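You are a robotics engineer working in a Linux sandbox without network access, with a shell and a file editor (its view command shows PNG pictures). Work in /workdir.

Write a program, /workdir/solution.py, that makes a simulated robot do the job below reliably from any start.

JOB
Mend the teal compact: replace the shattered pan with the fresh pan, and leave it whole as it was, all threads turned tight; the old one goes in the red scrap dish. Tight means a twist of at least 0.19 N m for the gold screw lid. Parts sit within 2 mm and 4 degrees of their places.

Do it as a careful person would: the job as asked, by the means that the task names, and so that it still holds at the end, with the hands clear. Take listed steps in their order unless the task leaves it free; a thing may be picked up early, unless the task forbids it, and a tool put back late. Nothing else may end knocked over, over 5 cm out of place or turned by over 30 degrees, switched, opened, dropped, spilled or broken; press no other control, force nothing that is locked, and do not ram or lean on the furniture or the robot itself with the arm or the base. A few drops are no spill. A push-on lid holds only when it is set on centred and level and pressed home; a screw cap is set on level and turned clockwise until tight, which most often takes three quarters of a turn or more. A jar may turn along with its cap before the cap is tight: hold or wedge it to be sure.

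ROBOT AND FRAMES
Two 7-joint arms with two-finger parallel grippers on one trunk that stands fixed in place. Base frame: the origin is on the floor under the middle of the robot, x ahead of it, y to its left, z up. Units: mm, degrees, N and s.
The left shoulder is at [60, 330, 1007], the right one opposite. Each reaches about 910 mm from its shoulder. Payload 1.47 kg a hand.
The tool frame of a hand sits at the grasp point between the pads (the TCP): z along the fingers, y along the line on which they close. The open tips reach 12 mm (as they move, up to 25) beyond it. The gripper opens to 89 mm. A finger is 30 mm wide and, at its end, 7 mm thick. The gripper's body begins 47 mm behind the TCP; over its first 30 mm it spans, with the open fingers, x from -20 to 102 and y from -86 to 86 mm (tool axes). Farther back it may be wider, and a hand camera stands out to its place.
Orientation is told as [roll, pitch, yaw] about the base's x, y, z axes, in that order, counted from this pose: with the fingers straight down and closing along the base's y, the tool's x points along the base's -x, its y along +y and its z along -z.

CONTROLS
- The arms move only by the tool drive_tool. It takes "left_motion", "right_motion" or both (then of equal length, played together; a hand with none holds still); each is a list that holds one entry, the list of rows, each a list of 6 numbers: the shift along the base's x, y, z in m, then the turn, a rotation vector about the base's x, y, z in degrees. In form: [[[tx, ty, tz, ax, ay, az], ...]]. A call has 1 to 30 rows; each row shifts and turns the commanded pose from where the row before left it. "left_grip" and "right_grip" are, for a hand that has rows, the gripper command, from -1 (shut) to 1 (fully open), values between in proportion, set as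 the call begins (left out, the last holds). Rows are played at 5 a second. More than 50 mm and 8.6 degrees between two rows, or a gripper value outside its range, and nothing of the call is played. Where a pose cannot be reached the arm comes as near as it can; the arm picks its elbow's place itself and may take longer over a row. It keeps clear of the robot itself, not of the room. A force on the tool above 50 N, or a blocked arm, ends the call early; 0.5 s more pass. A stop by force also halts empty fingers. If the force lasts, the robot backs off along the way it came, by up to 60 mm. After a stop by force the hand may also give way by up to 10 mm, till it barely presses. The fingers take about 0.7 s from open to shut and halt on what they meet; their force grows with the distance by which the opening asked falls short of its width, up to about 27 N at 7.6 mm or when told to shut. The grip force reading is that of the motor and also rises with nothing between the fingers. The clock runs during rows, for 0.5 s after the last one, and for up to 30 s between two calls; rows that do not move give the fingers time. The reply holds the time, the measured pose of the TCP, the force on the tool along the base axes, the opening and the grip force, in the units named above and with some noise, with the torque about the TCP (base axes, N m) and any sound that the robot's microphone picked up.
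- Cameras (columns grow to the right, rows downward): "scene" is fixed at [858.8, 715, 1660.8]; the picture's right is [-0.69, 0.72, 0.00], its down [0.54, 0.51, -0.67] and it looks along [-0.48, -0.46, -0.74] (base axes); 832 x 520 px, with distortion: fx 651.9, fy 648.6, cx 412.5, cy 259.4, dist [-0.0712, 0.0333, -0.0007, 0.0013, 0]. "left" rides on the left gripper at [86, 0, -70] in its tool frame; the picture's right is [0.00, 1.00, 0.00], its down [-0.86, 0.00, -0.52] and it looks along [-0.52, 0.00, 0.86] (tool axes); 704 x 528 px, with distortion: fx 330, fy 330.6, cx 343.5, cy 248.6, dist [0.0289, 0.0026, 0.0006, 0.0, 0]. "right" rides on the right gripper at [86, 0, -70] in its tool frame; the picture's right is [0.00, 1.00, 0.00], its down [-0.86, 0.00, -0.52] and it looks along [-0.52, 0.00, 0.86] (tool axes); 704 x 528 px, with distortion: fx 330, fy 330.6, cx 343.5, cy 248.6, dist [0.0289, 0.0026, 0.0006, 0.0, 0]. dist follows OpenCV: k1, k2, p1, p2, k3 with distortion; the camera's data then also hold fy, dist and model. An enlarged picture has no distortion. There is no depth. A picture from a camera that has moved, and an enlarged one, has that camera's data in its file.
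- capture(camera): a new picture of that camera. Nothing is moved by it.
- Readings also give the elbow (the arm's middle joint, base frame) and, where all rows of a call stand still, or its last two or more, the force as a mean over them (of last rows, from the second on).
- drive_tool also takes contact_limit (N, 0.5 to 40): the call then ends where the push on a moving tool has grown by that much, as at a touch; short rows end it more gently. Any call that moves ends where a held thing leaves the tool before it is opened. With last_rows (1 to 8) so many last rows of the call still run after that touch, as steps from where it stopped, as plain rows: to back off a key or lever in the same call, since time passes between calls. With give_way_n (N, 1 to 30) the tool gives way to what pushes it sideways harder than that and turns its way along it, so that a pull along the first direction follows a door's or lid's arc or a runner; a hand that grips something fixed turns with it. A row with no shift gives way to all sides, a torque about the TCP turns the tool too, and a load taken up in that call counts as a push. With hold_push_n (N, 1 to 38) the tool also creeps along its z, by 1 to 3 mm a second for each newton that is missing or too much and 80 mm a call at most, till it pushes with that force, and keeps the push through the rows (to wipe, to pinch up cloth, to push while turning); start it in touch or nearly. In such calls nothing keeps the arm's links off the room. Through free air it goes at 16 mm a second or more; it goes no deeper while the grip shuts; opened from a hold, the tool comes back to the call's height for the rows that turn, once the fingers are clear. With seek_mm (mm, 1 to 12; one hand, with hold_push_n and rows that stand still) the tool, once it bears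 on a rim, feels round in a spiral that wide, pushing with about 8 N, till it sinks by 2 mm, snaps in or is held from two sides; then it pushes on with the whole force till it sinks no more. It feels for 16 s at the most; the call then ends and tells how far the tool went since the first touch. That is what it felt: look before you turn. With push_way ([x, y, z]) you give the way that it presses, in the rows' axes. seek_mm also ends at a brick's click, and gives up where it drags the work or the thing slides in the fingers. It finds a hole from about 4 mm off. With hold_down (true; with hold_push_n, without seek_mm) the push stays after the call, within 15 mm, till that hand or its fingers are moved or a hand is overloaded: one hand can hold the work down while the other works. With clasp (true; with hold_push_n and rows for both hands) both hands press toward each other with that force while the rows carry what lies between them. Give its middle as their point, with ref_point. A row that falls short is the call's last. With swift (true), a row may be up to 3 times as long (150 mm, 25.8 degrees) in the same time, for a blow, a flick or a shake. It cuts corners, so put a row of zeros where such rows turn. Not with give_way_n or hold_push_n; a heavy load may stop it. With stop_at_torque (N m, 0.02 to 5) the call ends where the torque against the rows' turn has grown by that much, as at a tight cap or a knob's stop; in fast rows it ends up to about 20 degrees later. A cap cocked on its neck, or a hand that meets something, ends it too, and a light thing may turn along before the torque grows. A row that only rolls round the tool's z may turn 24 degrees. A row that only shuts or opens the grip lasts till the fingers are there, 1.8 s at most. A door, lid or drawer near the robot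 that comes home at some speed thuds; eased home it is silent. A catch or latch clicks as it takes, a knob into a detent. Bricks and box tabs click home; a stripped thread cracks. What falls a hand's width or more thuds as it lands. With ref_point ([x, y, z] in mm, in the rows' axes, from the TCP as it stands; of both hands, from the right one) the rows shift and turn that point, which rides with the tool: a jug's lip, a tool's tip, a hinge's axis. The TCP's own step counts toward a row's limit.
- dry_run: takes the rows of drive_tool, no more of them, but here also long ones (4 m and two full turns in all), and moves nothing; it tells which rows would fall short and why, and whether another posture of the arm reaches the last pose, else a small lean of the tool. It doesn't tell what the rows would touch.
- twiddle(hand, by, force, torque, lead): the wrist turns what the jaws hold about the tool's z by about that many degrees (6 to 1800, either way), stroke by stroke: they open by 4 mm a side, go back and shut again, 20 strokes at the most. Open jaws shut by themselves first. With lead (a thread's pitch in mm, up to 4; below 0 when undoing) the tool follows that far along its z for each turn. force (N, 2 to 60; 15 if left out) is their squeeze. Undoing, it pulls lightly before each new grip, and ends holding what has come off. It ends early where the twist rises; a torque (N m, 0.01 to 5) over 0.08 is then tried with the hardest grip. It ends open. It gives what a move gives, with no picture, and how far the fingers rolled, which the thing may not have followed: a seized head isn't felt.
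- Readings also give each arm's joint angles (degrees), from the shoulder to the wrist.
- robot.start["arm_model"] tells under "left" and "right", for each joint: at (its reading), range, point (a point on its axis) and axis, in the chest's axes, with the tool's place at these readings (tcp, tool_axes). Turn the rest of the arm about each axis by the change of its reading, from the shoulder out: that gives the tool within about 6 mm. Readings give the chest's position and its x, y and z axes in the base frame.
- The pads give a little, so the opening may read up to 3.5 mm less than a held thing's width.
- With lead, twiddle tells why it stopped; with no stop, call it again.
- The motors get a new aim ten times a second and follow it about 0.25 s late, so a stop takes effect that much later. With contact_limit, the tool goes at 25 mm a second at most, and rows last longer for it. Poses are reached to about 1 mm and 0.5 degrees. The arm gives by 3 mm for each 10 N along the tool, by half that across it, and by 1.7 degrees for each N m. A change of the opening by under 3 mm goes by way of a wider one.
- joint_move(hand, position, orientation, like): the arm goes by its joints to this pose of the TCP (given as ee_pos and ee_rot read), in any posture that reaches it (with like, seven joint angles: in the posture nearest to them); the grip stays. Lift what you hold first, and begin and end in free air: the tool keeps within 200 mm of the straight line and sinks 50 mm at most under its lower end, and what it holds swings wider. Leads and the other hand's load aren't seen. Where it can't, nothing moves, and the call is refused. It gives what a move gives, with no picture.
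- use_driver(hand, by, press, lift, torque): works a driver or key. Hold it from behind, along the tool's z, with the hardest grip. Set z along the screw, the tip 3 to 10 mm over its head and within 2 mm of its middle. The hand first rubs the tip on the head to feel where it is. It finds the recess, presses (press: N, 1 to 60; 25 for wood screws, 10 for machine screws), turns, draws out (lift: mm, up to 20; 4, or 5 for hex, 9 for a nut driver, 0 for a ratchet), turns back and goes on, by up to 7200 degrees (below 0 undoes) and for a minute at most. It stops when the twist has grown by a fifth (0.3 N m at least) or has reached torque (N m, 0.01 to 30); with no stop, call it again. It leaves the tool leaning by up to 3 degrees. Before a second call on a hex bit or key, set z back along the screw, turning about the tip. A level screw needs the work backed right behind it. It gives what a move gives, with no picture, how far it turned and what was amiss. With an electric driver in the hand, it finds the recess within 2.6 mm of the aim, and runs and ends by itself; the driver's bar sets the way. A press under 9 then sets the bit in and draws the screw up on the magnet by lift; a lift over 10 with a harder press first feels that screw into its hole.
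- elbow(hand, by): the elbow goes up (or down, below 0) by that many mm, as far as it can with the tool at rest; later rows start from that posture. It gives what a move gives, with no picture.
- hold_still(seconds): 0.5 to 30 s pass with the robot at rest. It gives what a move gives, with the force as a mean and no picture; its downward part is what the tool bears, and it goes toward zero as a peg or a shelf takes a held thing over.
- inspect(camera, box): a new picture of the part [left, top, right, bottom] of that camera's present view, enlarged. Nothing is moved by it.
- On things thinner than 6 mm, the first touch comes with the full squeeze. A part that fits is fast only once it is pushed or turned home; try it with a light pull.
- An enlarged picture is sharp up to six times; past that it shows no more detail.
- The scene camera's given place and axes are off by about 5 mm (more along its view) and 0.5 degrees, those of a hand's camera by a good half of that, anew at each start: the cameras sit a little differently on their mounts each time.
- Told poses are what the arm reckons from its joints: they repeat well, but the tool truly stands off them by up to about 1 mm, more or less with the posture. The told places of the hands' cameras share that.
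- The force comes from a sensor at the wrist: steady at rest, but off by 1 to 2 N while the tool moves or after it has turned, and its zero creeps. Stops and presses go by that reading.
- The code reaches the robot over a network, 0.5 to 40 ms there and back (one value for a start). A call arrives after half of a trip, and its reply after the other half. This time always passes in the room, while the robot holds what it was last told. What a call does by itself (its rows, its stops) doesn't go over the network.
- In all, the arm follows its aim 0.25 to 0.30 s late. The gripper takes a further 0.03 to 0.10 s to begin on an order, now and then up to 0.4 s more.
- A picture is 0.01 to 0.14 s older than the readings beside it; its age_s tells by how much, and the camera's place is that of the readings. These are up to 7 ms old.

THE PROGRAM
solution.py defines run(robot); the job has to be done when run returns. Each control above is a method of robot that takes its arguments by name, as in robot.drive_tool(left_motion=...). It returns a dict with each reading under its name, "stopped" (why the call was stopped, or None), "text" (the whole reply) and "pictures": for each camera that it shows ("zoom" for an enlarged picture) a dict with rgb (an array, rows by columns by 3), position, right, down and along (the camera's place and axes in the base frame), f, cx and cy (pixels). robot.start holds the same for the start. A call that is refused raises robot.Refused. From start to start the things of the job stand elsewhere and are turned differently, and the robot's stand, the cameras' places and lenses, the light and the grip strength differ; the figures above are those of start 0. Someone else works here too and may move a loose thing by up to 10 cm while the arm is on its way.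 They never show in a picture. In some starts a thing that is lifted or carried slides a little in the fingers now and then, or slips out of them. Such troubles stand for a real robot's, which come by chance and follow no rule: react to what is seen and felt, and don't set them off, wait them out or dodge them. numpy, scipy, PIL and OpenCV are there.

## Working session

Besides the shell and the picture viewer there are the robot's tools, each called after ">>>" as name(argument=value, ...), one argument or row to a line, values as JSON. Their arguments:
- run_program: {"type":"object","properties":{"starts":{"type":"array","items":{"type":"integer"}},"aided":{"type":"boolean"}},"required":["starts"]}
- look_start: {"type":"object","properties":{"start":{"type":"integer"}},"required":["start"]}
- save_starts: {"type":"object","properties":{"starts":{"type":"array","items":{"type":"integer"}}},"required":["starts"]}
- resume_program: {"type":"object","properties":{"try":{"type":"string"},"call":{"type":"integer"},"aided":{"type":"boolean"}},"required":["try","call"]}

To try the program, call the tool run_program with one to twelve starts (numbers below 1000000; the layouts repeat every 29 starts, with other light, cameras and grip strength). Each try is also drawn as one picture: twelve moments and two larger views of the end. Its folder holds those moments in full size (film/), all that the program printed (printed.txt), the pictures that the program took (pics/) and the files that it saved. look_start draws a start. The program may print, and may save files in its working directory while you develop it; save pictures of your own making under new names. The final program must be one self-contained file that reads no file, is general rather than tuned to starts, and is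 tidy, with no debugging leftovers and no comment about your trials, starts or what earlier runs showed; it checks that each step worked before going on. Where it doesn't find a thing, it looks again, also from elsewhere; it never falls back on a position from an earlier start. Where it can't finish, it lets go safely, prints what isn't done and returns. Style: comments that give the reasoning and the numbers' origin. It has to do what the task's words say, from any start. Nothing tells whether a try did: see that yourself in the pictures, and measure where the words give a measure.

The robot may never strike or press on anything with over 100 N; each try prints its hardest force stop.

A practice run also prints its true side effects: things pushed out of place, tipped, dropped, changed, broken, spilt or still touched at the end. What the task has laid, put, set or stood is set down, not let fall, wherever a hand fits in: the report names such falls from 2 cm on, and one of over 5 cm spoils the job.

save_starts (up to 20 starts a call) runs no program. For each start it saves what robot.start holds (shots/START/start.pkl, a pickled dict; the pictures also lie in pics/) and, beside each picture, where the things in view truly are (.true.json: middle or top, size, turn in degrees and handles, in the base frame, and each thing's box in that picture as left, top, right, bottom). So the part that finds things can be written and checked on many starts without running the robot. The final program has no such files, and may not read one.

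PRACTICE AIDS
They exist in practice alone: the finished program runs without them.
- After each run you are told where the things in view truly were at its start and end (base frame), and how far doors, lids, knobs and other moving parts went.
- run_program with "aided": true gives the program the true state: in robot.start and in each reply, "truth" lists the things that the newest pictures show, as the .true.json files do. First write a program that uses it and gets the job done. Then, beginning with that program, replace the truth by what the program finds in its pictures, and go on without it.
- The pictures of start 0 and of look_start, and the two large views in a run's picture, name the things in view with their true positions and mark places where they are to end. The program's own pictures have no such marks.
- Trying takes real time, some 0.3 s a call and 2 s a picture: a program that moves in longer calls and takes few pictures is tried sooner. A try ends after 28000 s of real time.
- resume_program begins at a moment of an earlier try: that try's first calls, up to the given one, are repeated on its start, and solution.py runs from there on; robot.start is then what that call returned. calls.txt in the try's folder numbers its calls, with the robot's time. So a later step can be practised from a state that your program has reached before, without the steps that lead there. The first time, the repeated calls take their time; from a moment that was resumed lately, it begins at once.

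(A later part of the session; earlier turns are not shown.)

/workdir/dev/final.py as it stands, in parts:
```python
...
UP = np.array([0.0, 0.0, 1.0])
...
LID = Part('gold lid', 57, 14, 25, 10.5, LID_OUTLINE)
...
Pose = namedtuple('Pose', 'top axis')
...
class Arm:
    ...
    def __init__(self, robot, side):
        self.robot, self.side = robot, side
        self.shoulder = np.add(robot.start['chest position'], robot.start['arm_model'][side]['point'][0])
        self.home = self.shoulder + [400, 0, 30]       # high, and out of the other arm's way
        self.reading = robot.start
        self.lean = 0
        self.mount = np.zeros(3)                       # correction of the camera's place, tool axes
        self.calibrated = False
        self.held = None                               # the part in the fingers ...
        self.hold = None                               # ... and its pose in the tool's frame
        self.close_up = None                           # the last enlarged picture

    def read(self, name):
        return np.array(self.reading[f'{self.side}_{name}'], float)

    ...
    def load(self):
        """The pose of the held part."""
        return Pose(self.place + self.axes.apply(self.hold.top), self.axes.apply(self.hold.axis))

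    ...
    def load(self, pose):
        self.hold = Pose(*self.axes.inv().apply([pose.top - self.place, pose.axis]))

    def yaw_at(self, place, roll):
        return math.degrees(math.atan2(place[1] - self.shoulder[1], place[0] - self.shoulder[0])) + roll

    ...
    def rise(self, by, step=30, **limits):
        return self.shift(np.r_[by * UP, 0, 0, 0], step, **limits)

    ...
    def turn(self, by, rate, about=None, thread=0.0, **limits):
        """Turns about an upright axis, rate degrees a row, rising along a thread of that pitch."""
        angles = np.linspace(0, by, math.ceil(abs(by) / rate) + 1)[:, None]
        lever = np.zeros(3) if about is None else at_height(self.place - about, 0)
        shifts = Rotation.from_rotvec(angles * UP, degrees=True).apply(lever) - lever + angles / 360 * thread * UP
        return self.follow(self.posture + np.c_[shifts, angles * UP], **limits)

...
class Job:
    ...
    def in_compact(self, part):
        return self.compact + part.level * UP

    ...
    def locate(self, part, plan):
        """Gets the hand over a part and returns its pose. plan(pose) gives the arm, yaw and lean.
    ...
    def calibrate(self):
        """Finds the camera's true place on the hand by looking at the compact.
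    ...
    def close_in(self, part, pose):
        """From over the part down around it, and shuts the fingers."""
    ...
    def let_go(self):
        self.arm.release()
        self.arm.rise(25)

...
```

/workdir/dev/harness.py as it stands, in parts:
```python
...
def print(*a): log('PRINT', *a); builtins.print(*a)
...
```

View /workdir/runs/028_start101/film.png

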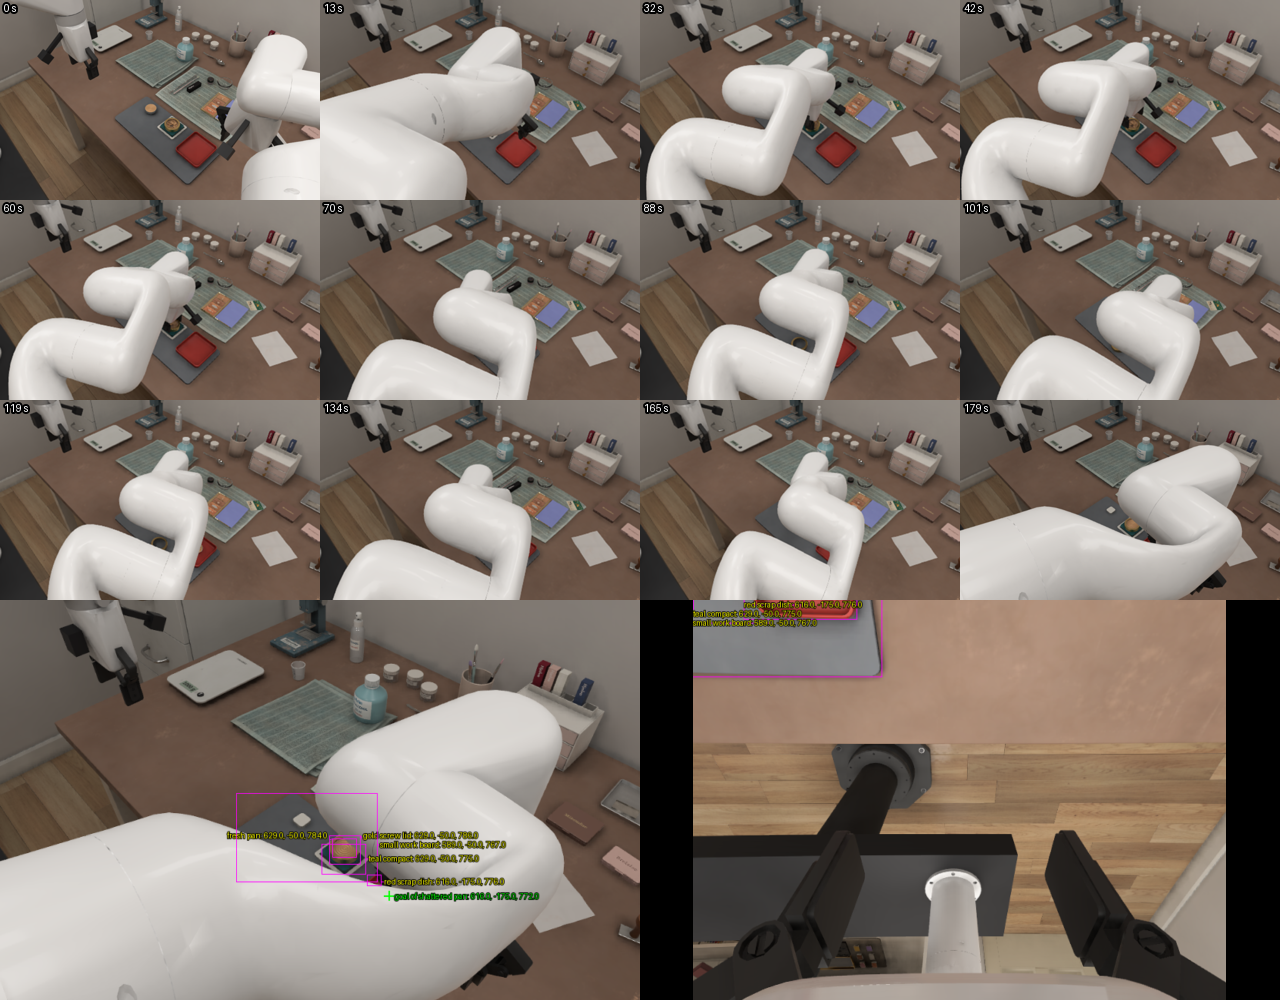

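```bash
cd /workdir; ls runs/028_start101; cat runs/028_start101/printed.txt; tail -30 runs/028_start101/calls.txt | cut -c1-220
```

```text
calls.txt
film
film.png
pics
printed.txt
solution.py
125 144.8 s drive_tool
126 145.6 s drive_tool
127 152.2 s drive_tool
128 153.2 s drive_tool
129 153.9 s drive_tool
130 156.6 s drive_tool
131 157.4 s drive_tool
132 158.9 s drive_tool
133 159.6 s drive_tool
134 165.3 s drive_tool
135 166.1 s drive_tool
136 166.8 s drive_tool
137 167.6 s drive_tool
138 168.3 s drive_tool
139 169.0 s drive_tool
140 169.8 s drive_tool
141 170.5 s drive_tool
142 171.5 s drive_tool
143 172.2 s drive_tool
144 172.9 s drive_tool
145 173.7 s drive_tool
146 173.7 s capture
147 174.0 s inspect
148 176.1 s drive_tool
149 176.1 s capture
150 176.3 s inspect
151 176.8 s capture
152 176.8 s inspect
153 177.8 s drive_tool
154 179.1 s drive_tool
```

>>> run_program(
  starts=[202,303,404,505,606,707,808,909,1010,1111,1212],
  aided=false,
)

```text
start 202: the program ran to its end; ended at 228 s after 183 calls; force stops 0; side effects: none; picture: runs/029_start202/film.png
truly, at the start (base frame, mm): fresh pan middle [678.0, 115.0, 780.0], turned -90.0 degrees; gold screw lid middle [678.0, 0.0, 786.0], turned -90.0 degrees; shattered pan middle [678.0, 0.0, 784.0], turned -90.0 degrees; scrap dish top [666.0, -125.0, 772.0], turned -90.0 degrees; red scrap dish middle [666.0, -125.0, 776.0], turned -90.0 degrees; small work board middle [638.0, 0.0, 767.0], turned -90.0 degrees; teal compact middle [678.0, 0.0, 775.0], turned -90.0 degrees
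truly, at the end (base frame, mm): fresh pan middle [678.0, 0.0, 784.0], turned -91.0 degrees; gold screw lid middle [678.0, 0.0, 786.0], turned 153.0 degrees; shattered pan middle [668.0, -125.0, 777.0], turned -89.0 degrees; scrap dish top [666.0, -125.0, 772.0], turned -90.0 degrees; red scrap dish middle [666.0, -125.0, 776.0], turned -90.0 degrees
truly, parts that move: palette lid turns from 0 (shut) to 180 (open) degrees: 180 at the start, 180 to 180 on the way, 180 at the end

start 303: the program ran to its end; ended at 238 s after 191 calls; force stops 0; side effects: none; picture: runs/029_start303/film.png
truly, at the start (base frame, mm): fresh pan middle [678.0, 65.0, 780.0], turned -90.0 degrees; gold screw lid middle [678.0, -50.0, 786.0], turned -90.0 degrees; shattered pan middle [678.0, -50.0, 784.0], turned -90.0 degrees; scrap dish top [666.0, -175.0, 772.0], turned -90.0 degrees; small work board middle [638.0, -50.0, 767.0], turned -90.0 degrees; teal compact middle [678.0, -50.0, 775.0], turned -90.0 degrees; red scrap dish middle [666.0, -175.0, 776.0], turned -90.0 degrees
truly, at the end (base frame, mm): fresh pan middle [678.0, -51.0, 784.0], turned -91.0 degrees; gold screw lid middle [678.0, -50.0, 786.0], turned -148.0 degrees; shattered pan middle [668.0, -176.0, 777.0], turned -90.0 degrees; scrap dish top [666.0, -175.0, 772.0], turned -90.0 degrees; red scrap dish middle [666.0, -175.0, 776.0], turned -90.0 degrees; small work board middle [638.0, -50.0, 767.0], turned -90.0 degrees; teal compact middle [678.0, -50.0, 775.0], turned -91.0 degrees
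truly, parts that move: palette lid turns from 0 (shut) to 180 (open) degrees: 180 at the start, 180 to 180 on the way, 180 at the end

start 404: the program ran to its end; ended at 210 s after 173 calls; force stops 0; side effects: none; picture: runs/029_start404/film.png
truly, at the start (base frame, mm): fresh pan middle [628.0, 115.0, 780.0], turned -90.0 degrees; gold screw lid middle [628.0, 0.0, 786.0], turned -90.0 degrees; shattered pan middle [628.0, 0.0, 784.0], turned -90.0 degrees; scrap dish top [616.0, -125.0, 772.0], turned -90.0 degrees; red scrap dish middle [616.0, -125.0, 776.0], turned -90.0 degrees; small work board middle [588.0, 0.0, 767.0], turned -90.0 degrees; teal compact middle [628.0, 0.0, 775.0], turned -90.0 degrees
truly, at the end (base frame, mm): fresh pan middle [628.0, -1.0, 784.0], turned -92.0 degrees; gold screw lid middle [628.0, -1.0, 786.0], turned 132.0 degrees; shattered pan middle [617.0, -126.0, 777.0], turned -89.0 degrees; scrap dish top [616.0, -126.0, 772.0], turned -90.0 degrees; red scrap dish middle [616.0, -126.0, 776.0], turned -90.0 degrees; small work board middle [588.0, -1.0, 767.0], turned -90.0 degrees
truly, parts that move: palette lid turns from 0 (shut) to 180 (open) degrees: 180 at the start, 180 to 180 on the way, 180 at the end

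start 505: the program ran to its end; ended at 195 s after 158 calls; force stops 0; side effects: none; picture: runs/029_start505/film.png
truly, at the start (base frame, mm): fresh pan middle [678.0, 215.0, 780.0], turned -90.0 degrees; gold screw lid middle [678.0, 100.0, 786.0], turned -90.0 degrees; shattered pan middle [678.0, 100.0, 784.0], turned -90.0 degrees; scrap dish top [666.0, -25.0, 772.0], turned -90.0 degrees; small work board middle [638.0, 100.0, 767.0], turned -90.0 degrees; teal compact middle [678.0, 100.0, 775.0], turned -90.0 degrees; red scrap dish middle [666.0, -25.0, 776.0], turned -90.0 degrees
truly, at the end (base frame, mm): fresh pan middle [678.0, 101.0, 784.0], turned -94.0 degrees; gold screw lid middle [678.0, 101.0, 786.0], turned 118.0 degrees; shattered pan middle [667.0, -23.0, 777.0], turned -89.0 degrees; scrap dish top [666.0, -25.0, 772.0], turned -90.0 degrees; small work board middle [638.0, 100.0, 767.0], turned -90.0 degrees; teal compact middle [678.0, 100.0, 775.0], turned -91.0 degrees
truly, parts that move: palette lid turns from 0 (shut) to 180 (open) degrees: 180 at the start, 180 to 180 on the way, 180 at the end

start 606: the program ran to its end; ended at 209 s after 172 calls; force stops 0; side effects: none; picture: runs/029_start606/film.png
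truly, at the start (base frame, mm): fresh pan middle [628.0, 165.0, 780.0], turned -90.0 degrees; gold screw lid middle [628.0, 50.0, 786.0], turned -90.0 degrees; shattered pan middle [628.0, 50.0, 784.0], turned -90.0 degrees; scrap dish top [616.0, -75.0, 772.0], turned -90.0 degrees; small work board middle [588.0, 50.0, 767.0], turned -90.0 degrees; teal compact middle [628.0, 50.0, 775.0], turned -90.0 degrees; red scrap dish middle [616.0, -75.0, 776.0], turned -90.0 degrees
truly, at the end (base frame, mm): fresh pan middle [630.0, 47.0, 784.0], turned -90.0 degrees; gold screw lid middle [630.0, 48.0, 786.0], turned 116.0 degrees; shattered pan middle [618.0, -75.0, 777.0], turned -90.0 degrees; scrap dish top [617.0, -77.0, 772.0], turned -90.0 degrees; red scrap dish middle [617.0, -77.0, 776.0], turned -90.0 degrees; small work board middle [590.0, 48.0, 767.0], turned -90.0 degrees; teal compact middle [630.0, 48.0, 775.0], turned -91.0 degrees
truly, parts that move: palette lid turns from 0 (shut) to 180 (open) degrees: 180 at the start, 180 to 180 on the way, 180 at the end

start 707: the program ran to its end; ended at 215 s after 173 calls; force stops 0; side effects: none; picture: runs/029_start707/film.png
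truly, at the start (base frame, mm): fresh pan middle [678.0, 115.0, 780.0], turned -90.0 degrees; gold screw lid middle [678.0, 0.0, 786.0], turned -90.0 degrees; shattered pan middle [678.0, 0.0, 784.0], turned -90.0 degrees; scrap dish top [666.0, -125.0, 772.0], turned -90.0 degrees; red scrap dish middle [666.0, -125.0, 776.0], turned -90.0 degrees; small work board middle [638.0, 0.0, 767.0], turned -90.0 degrees; teal compact middle [678.0, 0.0, 775.0], turned -90.0 degrees
truly, at the end (base frame, mm): fresh pan middle [677.0, -1.0, 784.0], turned -90.0 degrees; gold screw lid middle [677.0, 0.0, 786.0], turned 91.0 degrees; shattered pan middle [663.0, -125.0, 777.0], turned -89.0 degrees; scrap dish top [665.0, -125.0, 772.0], turned -90.0 degrees; red scrap dish middle [665.0, -125.0, 776.0], turned -90.0 degrees
truly, parts that move: palette lid turns from 0 (shut) to 180 (open) degrees: 180 at the start, 180 to 180 on the way, 180 at the end

start 808: the program ran to its end; ended at 232 s after 195 calls; force stops 0; side effects: none; picture: runs/029_start808/film.png
truly, at the start (base frame, mm): fresh pan middle [678.0, 115.0, 780.0], turned -90.0 degrees; gold screw lid middle [678.0, 0.0, 786.0], turned -90.0 degrees; shattered pan middle [678.0, 0.0, 784.0], turned -90.0 degrees; scrap dish top [666.0, -125.0, 772.0], turned -90.0 degrees; small work board middle [638.0, 0.0, 767.0], turned -90.0 degrees; teal compact middle [678.0, 0.0, 775.0], turned -90.0 degrees; red scrap dish middle [666.0, -125.0, 776.0], turned -90.0 degrees
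truly, at the end (base frame, mm): fresh pan middle [680.0, 0.0, 784.0], turned -93.0 degrees; gold screw lid middle [680.0, 0.0, 786.0], turned 118.0 degrees; shattered pan middle [668.0, -126.0, 777.0], turned -89.0 degrees; scrap dish top [668.0, -125.0, 772.0], turned -90.0 degrees; red scrap dish middle [668.0, -125.0, 776.0], turned -90.0 degrees
truly, parts that move: palette lid turns from 0 (shut) to 180 (open) degrees: 180 at the start, 180 to 180 on the way, 180 at the end

start 909: the program ran to its end; ended at 218 s after 175 calls; force stops 0; side effects: none; picture: runs/029_start909/film.png
truly, at the start (base frame, mm): fresh pan middle [628.0, 115.0, 780.0], turned -90.0 degrees; gold screw lid middle [628.0, 0.0, 786.0], turned -90.0 degrees; shattered pan middle [628.0, 0.0, 784.0], turned -90.0 degrees; scrap dish top [616.0, -125.0, 772.0], turned -90.0 degrees; small work board middle [588.0, 0.0, 767.0], turned -90.0 degrees; teal compact middle [628.0, 0.0, 775.0], turned -90.0 degrees; red scrap dish middle [616.0, -125.0, 776.0], turned -90.0 degrees
truly, at the end (base frame, mm): fresh pan middle [628.0, -1.0, 784.0], turned -90.0 degrees; gold screw lid middle [628.0, 0.0, 786.0], turned 106.0 degrees; shattered pan middle [616.0, -126.0, 777.0], turned -89.0 degrees; scrap dish top [616.0, -125.0, 772.0], turned -90.0 degrees; red scrap dish middle [616.0, -125.0, 776.0], turned -90.0 degrees; small work board middle [588.0, 0.0, 767.0], turned -90.0 degrees
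truly, parts that move: palette lid turns from 0 (shut) to 180 (open) degrees: 180 at the start, 180 to 180 on the way, 180 at the end

start 1010: the program ran to its end; ended at 204 s after 172 calls; force stops 0; side effects: none; picture: runs/029_start1010/film.png
truly, at the start (base frame, mm): fresh pan middle [628.0, 115.0, 780.0], turned -90.0 degrees; gold screw lid middle [628.0, 0.0, 786.0], turned -90.0 degrees; shattered pan middle [628.0, 0.0, 784.0], turned -90.0 degrees; scrap dish top [616.0, -125.0, 772.0], turned -90.0 degrees; red scrap dish middle [616.0, -125.0, 776.0], turned -90.0 degrees; small work board middle [588.0, 0.0, 767.0], turned -90.0 degrees; teal compact middle [628.0, 0.0, 775.0], turned -90.0 degrees
truly, at the end (base frame, mm): fresh pan middle [629.0, 0.0, 784.0], turned -91.0 degrees; gold screw lid middle [629.0, 0.0, 786.0], turned 117.0 degrees; shattered pan middle [617.0, -127.0, 777.0], turned -90.0 degrees; scrap dish top [617.0, -125.0, 772.0], turned -90.0 degrees; red scrap dish middle [617.0, -125.0, 776.0], turned -90.0 degrees; small work board middle [589.0, 0.0, 767.0], turned -90.0 degrees
truly, parts that move: palette lid turns from 0 (shut) to 180 (open) degrees: 180 at the start, 180 to 180 on the way, 180 at the end

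start 1111: the program ran to its end; ended at 200 s after 171 calls; force stops 0; side effects: none; picture: runs/029_start1111/film.png
truly, at the start (base frame, mm): fresh pan middle [628.0, 165.0, 780.0], turned -90.0 degrees; gold screw lid middle [628.0, 50.0, 786.0], turned -90.0 degrees; shattered pan middle [628.0, 50.0, 784.0], turned -90.0 degrees; scrap dish top [616.0, -75.0, 772.0], turned -90.0 degrees; red scrap dish middle [616.0, -75.0, 776.0], turned -90.0 degrees; small work board middle [588.0, 50.0, 767.0], turned -90.0 degrees; teal compact middle [628.0, 50.0, 775.0], turned -90.0 degrees
truly, at the end (base frame, mm): fresh pan middle [629.0, 50.0, 784.0], turned -94.0 degrees; gold screw lid middle [629.0, 50.0, 786.0], turned 90.0 degrees; shattered pan middle [618.0, -73.0, 777.0], turned -89.0 degrees; scrap dish top [617.0, -75.0, 772.0], turned -90.0 degrees; red scrap dish middle [617.0, -75.0, 776.0], turned -90.0 degrees; small work board middle [589.0, 50.0, 767.0], turned -90.0 degrees; teal compact middle [629.0, 50.0, 775.0], turned -91.0 degrees
truly, parts that move: palette lid turns from 0 (shut) to 180 (open) degrees: 180 at the start, 180 to 180 on the way, 180 at the end

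start 1212: the program ran to its end; ended at 219 s after 177 calls; force stops 0; side effects: none; picture: runs/029_start1212/film.png
truly, at the start (base frame, mm): fresh pan middle [628.0, 165.0, 780.0], turned -90.0 degrees; gold screw lid middle [628.0, 50.0, 786.0], turned -90.0 degrees; shattered pan middle [628.0, 50.0, 784.0], turned -90.0 degrees; scrap dish top [616.0, -75.0, 772.0], turned -90.0 degrees; red scrap dish middle [616.0, -75.0, 776.0], turned -90.0 degrees; small work board middle [588.0, 50.0, 767.0], turned -90.0 degrees; teal compact middle [628.0, 50.0, 775.0], turned -90.0 degrees
truly, at the end (base frame, mm): fresh pan middle [629.0, 49.0, 784.0], turned -91.0 degrees; gold screw lid middle [629.0, 49.0, 786.0], turned 114.0 degrees; shattered pan middle [619.0, -74.0, 777.0], turned -90.0 degrees; scrap dish top [617.0, -76.0, 772.0], turned -90.0 degrees; red scrap dish middle [617.0, -76.0, 776.0], turned -90.0 degrees; small work board middle [589.0, 49.0, 767.0], turned -90.0 degrees; teal compact middle [629.0, 49.0, 775.0], turned -91.0 degrees
truly, parts that move: palette lid turns from 0 (shut) to 180 (open) degrees: 180 at the start, 180 to 180 on the way, 180 at the end
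```

```bash
cd /workdir; for d in runs/029_*; do echo "$d: $(cat $d/printed.txt | tr '\n' ' ')"; done; cat dev/harness.py; cat dev/build.sh
```

```text
runs/029_start1010: 
runs/029_start1111: 
runs/029_start1212: 
runs/029_start202: 
runs/029_start303: 
runs/029_start404: 
runs/029_start505: 
runs/029_start606: 
runs/029_start707: 
runs/029_start808: 
runs/029_start909: 


# ======================= development harness (never part of the final program) =======================
import builtins, zlib, traceback
np.set_printoptions(suppress=True, precision=1, linewidth=200)
_LOG = []; _T = {}
_NM = {LID.name: ('gold screw lid', 7), OLD.name: ('shattered pan', 5), FRESH.name: ('fresh pan', 5), COLLAR.name: ('teal compact', 7)}
_KEEP = [v[0] for v in _NM.values()] + ['red scrap dish', 'small work board']
def log(*a): _LOG.append(' '.join(map(str, a)))
def print(*a): log('PRINT', *a); builtins.print(*a)
class _Proxy:
    def __init__(s, robot): s.r = robot; s.start = robot.start; s.Refused = robot.Refused; s.n = 0; s.note(robot.start)
    def note(s, r):
        ch = []
        for t in r.get('truth', []):
            if t['name'] in _KEEP:
                o = _T.get(t['name'])
                if o is None or o['centre'] != t['centre'] or o['tilt'] != t['tilt']: ch.append(f"{t['name'].split()[-2][:5]} {t['centre']} y{t['yaw']} t{t['tilt']}")
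                _T[t['name']] = t
        return ch
    def __getattr__(s, name):
        def call(**kw):
            s.n += 1
            r = getattr(s.r, name)(**kw); ch = s.note(r)
            side = kw.get('hand') or next((k.split('_')[0] for k in kw if k.endswith('_motion')), None)
            if side:
                f = [x.name for x in traceback.extract_stack()[-10:-1] if x.name not in ('follow', 'drive', 'shift', '<genexpr>', 'move', 'run', '_run', 'do', 'carry_out', 'attempt', '<lambda>', 'w')]
                log(s.n, side[0], '/'.join(f[-3:]), r['time_s'], r[side + '_ee_pos'], r[side + '_ee_rot'], 'F', r[side + '_ft_force'], 'T', r[side + '_torque'][2], 'gap', r[side + '_finger_gap'], ch or '', (r['stopped'] or '')[:150])
            elif ch: log(s.n, name, ch)
            return r
        return call
_look = Arm.look; _measure = measure; _fit = fit_outline; _Q = []
_best = best_fit
def best_fit(*a):
    q, p = _best(*a); _Q.append(round(float(q), 2))
    return q, p
def w(self, part, around, spread=30, slack=12):
    _Q.clear(); p = _look(self, part, around, spread, slack); t = _T.get(_NM[part.name][0])
    e = None if p is None or t is None else p.top - np.array(t['centre']) - [0, 0, _NM[part.name][1]]
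    log('  LOOK', self.side[0], part.name, None if p is None else f'{p.top} tilt {tilt(p):.1f}', 'err', e, 'q', _Q, 'mount', self.mount)
    return p
Arm.look = w
_spot = Job.spot_compact
def spot_compact(self, *a):
    r = _spot(self, *a)
    if r: log('  TEAL %.2f' % teal(self.arm.close_up.band(r[1], [30, 33, 36], r[0].level - BODY, 90)).mean(), r[0].name)
    return r
Job.spot_compact = spot_compact
_run = run
def run(robot):
    p = _Proxy(robot)
    key = zlib.crc32(repr(robot.start['left_ee_pos']).encode())
    if 'inject' in globals(): inject(p, key)
    try: _run(p)
    finally: open('log.txt', 'w').write('\n'.join(_LOG) + '\n')
#!/bin/sh
# build.sh [faultfile]: dev build with harness
cd /workdir; cat dev/final.py dev/harness.py $1 > solution.py; python3 -c "import solution"
```

```bash
cd /workdir; sh dev/build.sh
```

```text
(no output)
```

>>> run_program(
  starts=[606,808,505],
  aided=true,
)

```text
start 606: the program ran to its end; ended at 214 s after 173 calls; force stops 0; side effects: none; picture: runs/030_start606/film.png
truly, at the start (base frame, mm): fresh pan middle [628.0, 165.0, 780.0], turned -90.0 degrees; gold screw lid middle [628.0, 50.0, 786.0], turned -90.0 degrees; shattered pan middle [628.0, 50.0, 784.0], turned -90.0 degrees; scrap dish top [616.0, -75.0, 772.0], turned -90.0 degrees; small work board middle [588.0, 50.0, 767.0], turned -90.0 degrees; teal compact middle [628.0, 50.0, 775.0], turned -90.0 degrees; red scrap dish middle [616.0, -75.0, 776.0], turned -90.0 degrees
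truly, at the end (base frame, mm): fresh pan middle [629.0, 50.0, 784.0], turned -91.0 degrees; gold screw lid middle [629.0, 50.0, 786.0], turned 92.0 degrees; shattered pan middle [617.0, -75.0, 777.0], turned -89.0 degrees; scrap dish top [617.0, -75.0, 772.0], turned -90.0 degrees; red scrap dish middle [617.0, -75.0, 776.0], turned -90.0 degrees; small work board middle [589.0, 50.0, 767.0], turned -90.0 degrees; teal compact middle [629.0, 50.0, 775.0], turned -91.0 degrees
truly, parts that move: palette lid turns from 0 (shut) to 180 (open) degrees: 180 at the start, 180 to 180 on the way, 180 at the end

start 808: the program ran to its end; ended at 246 s after 207 calls; force stops 0; side effects: none; picture: runs/030_start808/film.png
truly, at the start (base frame, mm): fresh pan middle [678.0, 115.0, 780.0], turned -90.0 degrees; gold screw lid middle [678.0, 0.0, 786.0], turned -90.0 degrees; shattered pan middle [678.0, 0.0, 784.0], turned -90.0 degrees; scrap dish top [666.0, -125.0, 772.0], turned -90.0 degrees; small work board middle [638.0, 0.0, 767.0], turned -90.0 degrees; teal compact middle [678.0, 0.0, 775.0], turned -90.0 degrees; red scrap dish middle [666.0, -125.0, 776.0], turned -90.0 degrees
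truly, at the end (base frame, mm): fresh pan middle [679.0, 1.0, 784.0], turned -84.0 degrees; gold screw lid middle [679.0, 1.0, 786.0], turned 72.0 degrees; shattered pan middle [667.0, -125.0, 777.0], turned -89.0 degrees; scrap dish top [667.0, -124.0, 772.0], turned -90.0 degrees; red scrap dish middle [667.0, -124.0, 776.0], turned -90.0 degrees
truly, parts that move: palette lid turns from 0 (shut) to 180 (open) degrees: 180 at the start, 180 to 180 on the way, 180 at the end
While trying to set the fresh pan into the compact: the fresh pan left the fingers.

start 505: the program ran to its end; ended at 196 s after 158 calls; force stops 0; side effects: none; picture: runs/030_start505/film.png
truly, at the start (base frame, mm): fresh pan middle [678.0, 215.0, 780.0], turned -90.0 degrees; gold screw lid middle [678.0, 100.0, 786.0], turned -90.0 degrees; shattered pan middle [678.0, 100.0, 784.0], turned -90.0 degrees; scrap dish top [666.0, -25.0, 772.0], turned -90.0 degrees; small work board middle [638.0, 100.0, 767.0], turned -90.0 degrees; teal compact middle [678.0, 100.0, 775.0], turned -90.0 degrees; red scrap dish middle [666.0, -25.0, 776.0], turned -90.0 degrees
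truly, at the end (base frame, mm): fresh pan middle [678.0, 100.0, 784.0], turned -92.0 degrees; gold screw lid middle [678.0, 100.0, 786.0], turned 119.0 degrees; shattered pan middle [666.0, -24.0, 777.0], turned -90.0 degrees; scrap dish top [666.0, -25.0, 772.0], turned -90.0 degrees; small work board middle [638.0, 100.0, 767.0], turned -90.0 degrees; teal compact middle [678.0, 100.0, 775.0], turned -91.0 degrees
truly, parts that move: palette lid turns from 0 (shut) to 180 (open) degrees: 180 at the start, 180 to 180 on the way, 180 at the end
```

```bash
cd /workdir; cp dev/final.py solution.py; grep -n -E "unscrew|screw_down|regrip|LOOK . gold|LOOK . fresh|set_down|close_in|small|work " runs/030_start606/log.txt | cut -c1-330 | sed -n 1,140p | grep -v -E "LOOK . shat" | awk 'NR>6' | cut -d: -f2- | head -110
```

```text
  LOOK r gold lid [628.1  50.5 793. ] tilt 0.4 err [0.1 0.5 0. ] q [0.88] mount [-3.6 -1.6  3.1]
29 r take_lid/unscrew/close_in 44.2 [629.0, 50.4, 834.8] [-0.2, -0.1, 103.8] F [0.1, 0.1, 0.2] T 0.01 gap 70.8  
30 r unscrew/close_in/come_down 46.6 [627.5, 50.6, 808.4] [0.2, 0.2, 103.8] F [-0.2, -0.1, 0.1] T 0.0 gap 70.8  
31 r unscrew/close_in/come_down 47.5 [629.2, 50.1, 803.7] [-0.2, -0.1, 103.8] F [0.1, 0.3, -0.2] T 0.0 gap 70.8  
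32 r close_in/grip/set_gap 49.3 [628.5, 50.4, 804.1] [-0.1, -0.1, 103.8] F [-0.3, 0.0, -0.2] T 0.0 gap 56.4 ['screw [629.0, 50.0, 786.0] y-90.0 t0', 'teal [629.0, 50.0, 775.0] y-90.0 t0'] 
33 r take_lid/unscrew/rise 50.0 [628.5, 50.4, 804.1] [-0.1, -0.1, 103.8] F [-0.8, -0.2, 1.9] T -0.01 gap 56.4  
34 r take_lid/unscrew/turn 54.8 [628.0, 50.5, 805.7] [0.0, 0.0, -36.0] F [-1.0, 0.5, 3.3] T -0.02 gap 56.4 ['screw [628.0, 50.0, 787.0] y130.0 t0', 'teal [628.0, 50.0, 775.0] y-89.0 t0'] 
35 r regrip/release/set_gap 55.8 [628.6, 50.0, 804.5] [0.0, 0.0, -36.0] F [0.2, -0.3, 0.7] T 0.01 gap 70.4  
36 r take_lid/unscrew/regrip 56.5 [627.9, 50.6, 804.8] [0.0, 0.0, -36.0] F [0.2, -0.1, 0.7] T 0.01 gap 70.4  
37 r unscrew/regrip/turn 59.5 [628.0, 51.4, 804.2] [-0.1, -0.5, 103.5] F [0.2, -0.3, -0.3] T -0.01 gap 70.4  
38 r take_lid/unscrew/regrip 60.3 [628.0, 49.9, 804.0] [0.1, 0.2, 103.6] F [0.7, 0.0, -0.4] T 0.0 gap 70.4  
39 r regrip/grip/set_gap 62.0 [628.1, 50.0, 804.1] [0.0, 0.2, 103.6] F [0.2, 0.0, -0.2] T -0.01 gap 56.8  
40 r take_lid/unscrew/rise 62.8 [628.2, 50.1, 804.1] [0.0, 0.2, 103.6] F [-0.3, -0.5, 1.5] T 0.0 gap 56.8  
41 r take_lid/unscrew/turn 67.2 [628.1, 50.1, 805.2] [0.1, 0.4, -36.0] F [-1.1, 1.5, 1.3] T 0.01 gap 56.8 ['screw [629.0, 49.0, 788.0] y-10.0 t0'] 
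47 r lay_aside/set_down/carry 70.8 [540.9, 26.0, 818.6] [0.2, -0.1, -36.3] F [0.0, -0.6, 0.9] T 0.02 gap 56.8 ['screw [542.0, 25.0, 802.0] y-10.0 t0'] 
  LOOK r gold lid [541.5  26.2 808.5] tilt 0.1 err [ 0.5  0.2 -0.5] q [0.88] mount [-3.6 -1.6  3.1]
50 r lay_aside/set_down/come_down 73.4 [539.4, 27.0, 799.4] [-0.4, 0.1, -36.2] F [0.1, 0.0, -0.1] T 0.0 gap 56.8 ['screw [540.0, 26.0, 783.0] y-10.0 t0'] 
51 r lay_aside/set_down/come_down 74.4 [539.1, 25.4, 796.1] [0.1, 0.0, -36.2] F [-0.1, -0.1, -0.2] T 0.0 gap 56.8 ['screw [540.0, 25.0, 779.0] y-10.0 t0'] 
52 r set_down/feel_down/rise 76.0 [539.0, 25.6, 791.5] [0.1, 0.0, -36.2] F [0.0, 0.3, 0.5] T -0.01 gap 56.8 ['screw [540.0, 25.0, 775.0] y-10.0 t0'] stopped in row 6 (right hand): the force on the tool changed by as much as was asked; the commanded pose now lies on the row's line, as far along as t
53 r set_down/feel_down/rise 77.1 [539.0, 25.6, 791.5] [0.1, 0.0, -36.2] F [0.3, 0.1, 0.4] T 0.0 gap 56.8  stopped in row 3 (right hand): the force on the tool changed by as much as was asked; the commanded pose now lies on the row's line, as far along as t
  LOOK r gold lid [540.   25.1 781.7] tilt 0.2 err [-0.   0.1 -0.3] q [0.88] mount [-3.6 -1.6  3.1]
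65 r scrap_old_pan/pick_up/close_in 89.7 [628.3, 51.0, 831.0] [0.0, -0.3, 109.1] F [0.2, 0.2, -1.3] T -0.02 gap 57.6  
66 r pick_up/close_in/come_down 91.7 [628.6, 50.0, 812.3] [-0.2, 0.2, 109.1] F [0.2, -0.1, 0.1] T 0.01 gap 57.6  
67 r pick_up/close_in/come_down 92.6 [628.1, 49.5, 807.6] [0.2, 0.4, 109.1] F [-0.3, 0.0, -0.1] T 0.01 gap 57.6  
68 r close_in/grip/set_gap 94.2 [627.9, 50.1, 808.3] [0.3, 0.0, 109.1] F [0.0, 0.1, 0.0] T 0.0 gap 44.0  
72 r scrap_old_pan/set_down/carry 98.5 [616.6, -72.8, 821.6] [-0.3, 0.0, 109.1] F [-0.2, -0.3, -0.2] T 0.0 gap 44.0 ['shatt [617.0, -73.0, 798.0] y-89.0 t1'] 
75 r scrap_old_pan/set_down/come_down 100.5 [616.7, -74.0, 809.1] [0.5, -0.1, 109.1] F [0.3, 0.2, -0.1] T 0.0 gap 44.0 ['shatt [617.0, -74.0, 785.0] y-89.0 t0'] 
76 r scrap_old_pan/set_down/come_down 101.5 [616.0, -74.5, 803.8] [-0.2, 0.1, 109.1] F [0.3, -0.3, 0.1] T -0.01 gap 44.0 ['shatt [616.0, -75.0, 779.0] y-89.0 t1'] 
77 r set_down/feel_down/rise 103.0 [616.2, -74.4, 801.4] [-0.2, 0.1, 109.1] F [0.1, 0.2, 0.2] T 0.0 gap 44.0 ['shatt [617.0, -75.0, 777.0] y-89.0 t1'] stopped in row 5 (right hand): the force on the tool changed by as much as was asked; the commanded pose now lies on the row's line, as far along as t
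78 r set_down/feel_down/rise 104.2 [616.2, -74.4, 801.4] [-0.2, 0.1, 109.1] F [0.1, 0.2, 0.3] T 0.0 gap 44.0  stopped in row 3 (right hand): the force on the tool changed by as much as was asked; the commanded pose now lies on the row's line, as far along as t
  LOOK l gold lid None err None q [0.36, 0.37] mount [0. 0. 0.]
  LOOK l fresh pan None err None q [0.38, 0.29] mount [0. 0. 0.]
  LOOK l fresh pan [628.1 163.3 785.5] tilt 0.3 err [ 0.1 -1.7  0.5] q [0.78] mount [ 1.7  0.7 -1.8]
106 l seat_fresh_pan/pick_up/close_in 132.6 [628.0, 163.1, 828.3] [-0.1, 0.0, 88.8] F [0.3, 0.1, 0.7] T -0.02 gap 58.0  
107 l pick_up/close_in/come_down 134.6 [628.1, 163.4, 808.9] [0.3, -0.3, 88.8] F [0.0, 0.0, -0.2] T -0.01 gap 58.0  
108 l pick_up/close_in/come_down 135.5 [628.1, 163.2, 803.4] [-0.1, 0.0, 88.8] F [0.0, 0.1, 0.2] T 0.0 gap 58.0  
109 l close_in/grip/set_gap 137.1 [628.2, 163.2, 803.7] [-0.1, 0.0, 88.8] F [0.1, -0.1, 0.1] T 0.01 gap 44.0  
114 l seat_fresh_pan/set_down/carry 140.8 [628.1, 47.5, 820.7] [0.0, 0.1, 89.0] F [0.4, 0.0, -0.2] T 0.01 gap 44.0 ['fresh [628.0, 49.0, 797.0] y-90.0 t0'] 
  LOOK l fresh pan [627.1  47.5 802.6] tilt 0.2 err [ 0.1 -1.5  0.6] q [0.54, 0.36] mount [ 1.7  0.7 -1.8]
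117 l seat_fresh_pan/set_down/come_down 143.9 [628.2, 47.7, 816.5] [-0.1, 0.1, 88.9] F [-0.1, 0.2, 0.0] T 0.01 gap 44.0 ['fresh [628.0, 50.0, 793.0] y-90.0 t0'] 
118 l seat_fresh_pan/set_down/come_down 144.8 [628.0, 48.0, 810.2] [0.0, 0.1, 88.9] F [0.3, -0.1, 0.1] T 0.0 gap 44.0 ['fresh [628.0, 50.0, 786.0] y-90.0 t0'] 
119 l set_down/feel_down/rise 146.3 [628.3, 48.2, 807.7] [-0.1, 0.1, 88.9] F [0.0, -0.1, 0.0] T -0.02 gap 44.0 ['fresh [628.0, 50.0, 784.0] y-90.0 t0'] stopped in row 5 (left hand): the force on the tool changed by as much as was asked; the commanded pose now lies on the row's line, as far along as th
120 l set_down/feel_down/rise 147.6 [628.3, 48.2, 807.7] [-0.1, 0.1, 88.9] F [0.1, -0.1, 0.6] T 0.0 gap 44.0  stopped in row 3 (left hand): the force on the tool changed by as much as was asked; the commanded pose now lies on the row's line, as far along as th
  LOOK l fresh pan [628.1  48.1 789.7] tilt 0.3 err [ 0.1 -1.9  0.7] q [0.8] mount [ 1.7  0.7 -1.8]
  LOOK l gold lid [540.   23.9 781.7] tilt 0.2 err [-0.  -1.1 -0.3] q [0.82] mount [ 1.7  0.7 -1.8]
129 l take_lid/pick_up/close_in 155.3 [540.3, 23.3, 823.9] [-0.1, 0.0, 177.7] F [0.1, 0.2, 0.2] T -0.01 gap 70.4  
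130 l pick_up/close_in/come_down 157.6 [540.8, 24.2, 797.3] [-0.1, 0.0, 177.7] F [0.1, -0.2, 0.1] T 0.0 gap 70.4  
131 l pick_up/close_in/come_down 158.6 [539.5, 23.6, 792.8] [-0.1, 0.0, 177.7] F [0.0, 0.1, -0.1] T 0.01 gap 70.4  
132 l close_in/grip/set_gap 160.3 [539.6, 23.6, 793.0] [-0.1, 0.0, 177.7] F [0.0, 0.0, -0.2] T 0.01 gap 56.4 ['screw [540.0, 23.0, 775.0] y-10.0 t0'] 
  LOOK l fresh pan [629.   48.4 789.7] tilt 1.4 err [ 1.  -1.6  0.7] q [0.86] mount [ 1.7  0.7 -1.8]
137 l close_compact/set_down/carry 166.3 [628.8, 48.3, 819.0] [0.3, -0.1, -86.2] F [-0.1, 0.0, -0.4] T 0.0 gap 56.4 ['screw [629.0, 49.0, 801.0] y86.0 t1'] 
  LOOK l gold lid [628.3  47.7 807.9] tilt 0.6 err [-0.7 -0.3 -0.1] q [0.82] mount [ 1.7  0.7 -1.8]
140 l close_compact/set_down/come_down 167.9 [629.5, 48.8, 814.5] [0.2, -0.1, -86.4] F [0.1, 0.2, -0.1] T -0.01 gap 56.4 ['screw [629.0, 49.0, 797.0] y86.0 t1'] 
141 l close_compact/set_down/come_down 168.8 [628.6, 49.6, 810.2] [-0.1, 0.3, -86.4] F [-0.1, 0.2, -0.3] T 0.02 gap 56.4 ['screw [628.0, 50.0, 792.0] y86.0 t0'] 
142 l set_down/feel_down/rise 170.5 [628.7, 49.5, 806.6] [-0.1, 0.2, -86.4] F [0.1, -0.2, 0.5] T -0.02 gap 56.4 ['screw [628.0, 50.0, 789.0] y86.0 t0'] stopped in row 6 (left hand): the force on the tool changed by as much as was asked; the commanded pose now lies on the row's line, as far along as th
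143 l set_down/feel_down/rise 171.8 [628.7, 49.5, 806.5] [-0.2, 0.2, -86.4] F [-0.1, 0.1, 0.2] T 0.0 gap 56.4 ['fresh [629.0, 50.0, 784.0] y-90.0 t0'] stopped in row 4 (left hand): the force on the tool changed by as much as was asked; the commanded pose now lies on the row's line, as far along as th
144 l close_compact/screw_down/rise 172.5 [628.8, 49.5, 806.4] [-0.2, 0.1, -86.4] F [-0.1, 0.4, 1.9] T -0.01 gap 56.4 ['screw [629.0, 50.0, 788.0] y86.0 t0', 'teal [629.0, 50.0, 775.0] y-90.0 t0'] 
145 l close_compact/screw_down/turn 181.1 [629.1, 49.6, 804.9] [-0.2, 0.0, 63.8] F [-0.2, 3.4, 1.8] T -0.01 gap 56.0 ['fresh [629.0, 49.0, 784.0] y-91.0 t0', 'screw [629.0, 49.0, 787.0] y-124.0 t0', 'teal [629.0, 49.0, 775.0] y-90.0 t0'] 
146 l regrip/release/set_gap 182.1 [628.4, 47.4, 805.0] [-0.2, -0.1, 63.8] F [0.0, -0.1, -0.2] T 0.01 gap 70.4  
147 l close_compact/screw_down/regrip 182.9 [629.3, 48.3, 804.2] [-0.1, 0.4, 63.8] F [0.1, 0.2, -0.3] T 0.01 gap 70.4  
148 l screw_down/regrip/turn 185.6 [629.2, 48.2, 804.5] [0.1, 0.1, -86.2] F [0.1, 0.1, 0.1] T -0.01 gap 70.4  
149 l close_compact/screw_down/regrip 186.4 [629.2, 48.0, 804.2] [0.1, 0.1, -86.5] F [0.0, 0.1, -0.2] T -0.01 gap 70.4  
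150 l regrip/grip/set_gap 188.1 [629.0, 48.4, 804.3] [0.2, 0.0, -86.5] F [-0.3, 0.5, 2.2] T -0.01 gap 56.4  
151 l close_compact/screw_down/rise 188.9 [629.1, 48.4, 804.2] [0.2, 0.0, -86.5] F [-1.3, 0.9, 4.0] T -0.01 gap 56.4  
152 l close_compact/screw_down/turn 195.1 [627.8, 50.2, 803.5] [0.1, -0.1, 142.7] F [-1.0, 1.0, 0.9] T -0.13 gap 56.4 ['fresh [629.0, 50.0, 784.0] y-89.0 t0', 'screw [629.0, 50.0, 786.0] y105.0 t0', 'teal [629.0, 50.0, 775.0] y-89.0 t0', 'work [589.0, 50.0, 767.0] y-90.0 t0'] stopped in row 20 (left hand): the torque grew by
153 l close_compact/screw_down/rise 195.8 [627.9, 50.2, 803.5] [0.1, -0.2, 142.9] F [-2.9, 2.3, 3.2] T -0.17 gap 56.4 ['scrap [617.0, -75.0, 776.0] y-90.0 t0'] 
154 l close_compact/screw_down/turn 196.6 [628.6, 50.7, 803.4] [0.1, -0.2, 141.6] F [-2.2, 2.3, 3.0] T 0.17 gap 56.4  
155 l close_compact/screw_down/turn 197.4 [628.6, 50.6, 803.4] [0.1, -0.3, 139.7] F [-2.9, 2.0, 3.3] T 0.17 gap 56.4  
156 l close_compact/screw_down/turn 198.2 [628.6, 50.6, 803.4] [0.1, -0.4, 137.4] F [-3.0, 2.2, 3.3] T 0.18 gap 56.4  
157 l close_compact/screw_down/turn 198.9 [628.6, 50.5, 803.4] [0.1, -0.5, 135.8] F [-3.0, 2.4, 3.1] T 0.2 gap 56.4  
158 l close_compact/screw_down/turn 199.7 [628.5, 50.4, 803.4] [0.1, -0.5, 133.6] F [-2.9, 2.4, 3.4] T 0.23 gap 56.4  
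159 l close_compact/screw_down/turn 200.5 [628.5, 50.4, 803.3] [0.1, -0.4, 131.7] F [-2.9, 2.0, 3.4] T 0.27 gap 56.4  
160 l close_compact/screw_down/turn 201.2 [628.5, 50.3, 803.3] [0.1, -0.5, 129.8] F [-3.1, 2.0, 3.2] T 0.3 gap 56.4  
  LOOK l gold lid [628.8  48.  792.9] tilt 0.2 err [-0.2 -2.  -0.1] q [0.8] mount [ 1.7  0.7 -1.8]
```

```bash
cd /workdir; cat > dev/x_tight.py <<'EOF'


def run(robot):
    job = Job(robot)
    robot.start.setdefault('arm_model', MODEL) if 'MODEL' in globals() else None
    arm = job.arms[1]
    job.arm = arm
    job.board = 768.0
    job.compact = np.array([678.0, 0.0, 768.0])
    job.seen = {LID: Pose(job.in_compact(LID), UP)}
    job.calibrate()
    pose = job.locate(LID, lambda p: (arm, arm.yaw_at(p.top, 180), 0))
    job.close_in(LID, pose)
    arm.rise(-1.2)
    def lid():
        r = robot.capture(camera='right')
        return [(t['name'], t['yaw']) for t in r['truth'] if t['name'] in ('gold screw lid', 'teal compact')]
    print('zero', arm.read('torque')[2], lid())
    for k in range(8):
        arm.turn(-1.5, 2)
        print('cw', round(arm.yaw, 1), arm.read('torque')[2], lid())
        if arm.read('torque')[2] > 0.3: break
    for k in range(24):
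        arm.turn(1.5, 2)
        print('ccw', round(arm.yaw, 1), arm.read('torque')[2], lid())
    job.let_go()
EOF
cat dev/final.py dev/x_tight.py > solution.py; python3 - <<'EOF'
import pickle
s=pickle.load(open('/workdir/shots/0/start.pkl','rb'))
m=s['arm_model']
open('/workdir/solution.py','a').write('\nMODEL = '+repr(m)+'\n')
EOF
python3 -c "import solution"; tail -3 runs/029_start202/calls.txt
```

```text
181 223.0 s inspect
182 223.9 s drive_tool
183 227.5 s drive_tool
```

>>> resume_program(
  try="029_start202",
  call=183,
  aided=true,
)

```text
start 202: the program ran to its end; ended at 271 s after 70 calls; force stops 0; side effects: none; picture: runs/031_start202/film.png
truly, at the start (base frame, mm): fresh pan middle [678.0, 115.0, 780.0], turned -90.0 degrees; gold screw lid middle [678.0, 0.0, 786.0], turned -90.0 degrees; shattered pan middle [678.0, 0.0, 784.0], turned -90.0 degrees; scrap dish top [666.0, -125.0, 772.0], turned -90.0 degrees; red scrap dish middle [666.0, -125.0, 776.0], turned -90.0 degrees; small work board middle [638.0, 0.0, 767.0], turned -90.0 degrees; teal compact middle [678.0, 0.0, 775.0], turned -90.0 degrees
truly, at the end (base frame, mm): fresh pan middle [678.0, 0.0, 784.0], turned -89.0 degrees; gold screw lid middle [678.0, 0.0, 786.0], turned -172.0 degrees; shattered pan middle [668.0, -125.0, 777.0], turned -89.0 degrees; scrap dish top [666.0, -125.0, 772.0], turned -90.0 degrees; teal compact middle [678.0, 0.0, 775.0], turned -89.0 degrees; small work board middle [638.0, 0.0, 767.0], turned -90.0 degrees; red scrap dish middle [666.0, -125.0, 776.0], turned -90.0 degrees; peach highlighter pan middle [842.0, -46.0, 771.0], turned -87.0 degrees; copper highlighter pan middle [873.0, -44.0,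 771.0], turned -87.0 degrees; highlighter palette middle [888.0, -44.0, 770.0], turned -87.0 degrees; ribbed hand towel middle [898.0, 0.0, 763.0], its own corners [[755.0, 173.0, 763.0], [765.0, -176.0, 763.0], [1024.0, -188.0, 763.0], [1020.0, 183.0, 763.0]], 100% lying open; sticky note middle [866.0, -116.0, 773.0], its own corners [[828.0, -81.0, 774.0], [831.0, -154.0, 772.0], [904.0, -151.0, 772.0], [901.0, -77.0, 774.0]], 100% lying open; lipstick cap middle [885.0, 85.0, 775.0], turned 86.0 degrees; bronze highlighter pan middle [903.0, -42.0, 771.0], turned -87.0 degrees; silicone applicator brush middle [892.0, 119.0, 769.0], turned 0.0 degrees; palette lid middle [891.0, -108.0, 770.0], turned to 180.0 degrees (shut 0.0, open 180.0)
truly, parts that move: palette lid turns from 0 (shut) to 180 (open) degrees: 180 at the start, 180 to 180 on the way, 180 at the end
zero 0.01 [('gold screw lid', 154.0), ('teal compact', -91.0)]
cw 207.4 0.33 [('gold screw lid', 153.0), ('teal compact', -91.0)]
ccw 207.9 -0.08 [('gold screw lid', 153.0), ('teal compact', -91.0)]
ccw 209.4 -0.06 [('gold screw lid', 155.0), ('teal compact', -89.0)]
ccw 210.5 -0.34 [('gold screw lid', 156.0), ('teal compact', -89.0)]
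ccw 211.9 -0.32 [('gold screw lid', 157.0), ('teal compact', -89.0)]
ccw 213.6 -0.3 [('gold screw lid', 159.0), ('teal compact', -89.0)]
ccw 214.9 -0.28 [('gold screw lid', 160.0), ('teal compact', -89.0)]
ccw 216.5 -0.26 [('gold screw lid', 162.0), ('teal compact', -89.0)]
ccw 218.1 -0.24 [('gold screw lid', 163.0), ('teal compact', -89.0)]
ccw 219.6 -0.22 [('gold screw lid', 165.0), ('teal compact', -89.0)]
ccw 221.1 -0.2 [('gold screw lid', 166.0), ('teal compact', -89.0)]
ccw 222.6 -0.18 [('gold screw lid', 168.0), ('teal compact', -89.0)]
ccw 224.3 -0.16 [('gold screw lid', 169.0), ('teal compact', -89.0)]
ccw 226.0 -0.14 [('gold screw lid', 171.0), ('teal compact', -89.0)]
ccw 227.5 -0.12 [('gold screw lid', 173.0), ('teal compact', -89.0)]
ccw 229.0 -0.11 [('gold screw lid', 174.0), ('teal compact', -89.0)]
ccw 230.6 -0.08 [('gold screw lid', 176.0), ('teal compact', -89.0)]
ccw 232.2 -0.06 [('gold screw lid', 177.0), ('teal compact', -89.0)]
ccw 233.7 -0.05 [('gold screw lid', 179.0), ('teal compact', -89.0)]
ccw 235.1 -0.05 [('gold screw lid', -180.0), ('teal compact', -89.0)]
ccw 236.6 -0.05 [('gold screw lid', -178.0), ('teal compact', -89.0)]
ccw 237.9 -0.05 [('gold screw lid', -177.0), ('teal compact', -89.0)]
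ccw 239.4 -0.05 [('gold screw lid', -176.0), ('teal compact', -89.0)]
ccw 240.8 -0.05 [('gold screw lid', -174.0), ('teal compact', -89.0)]
ccw 242.6 -0.05 [('gold screw lid', -172.0), ('teal compact', -89.0)]
```

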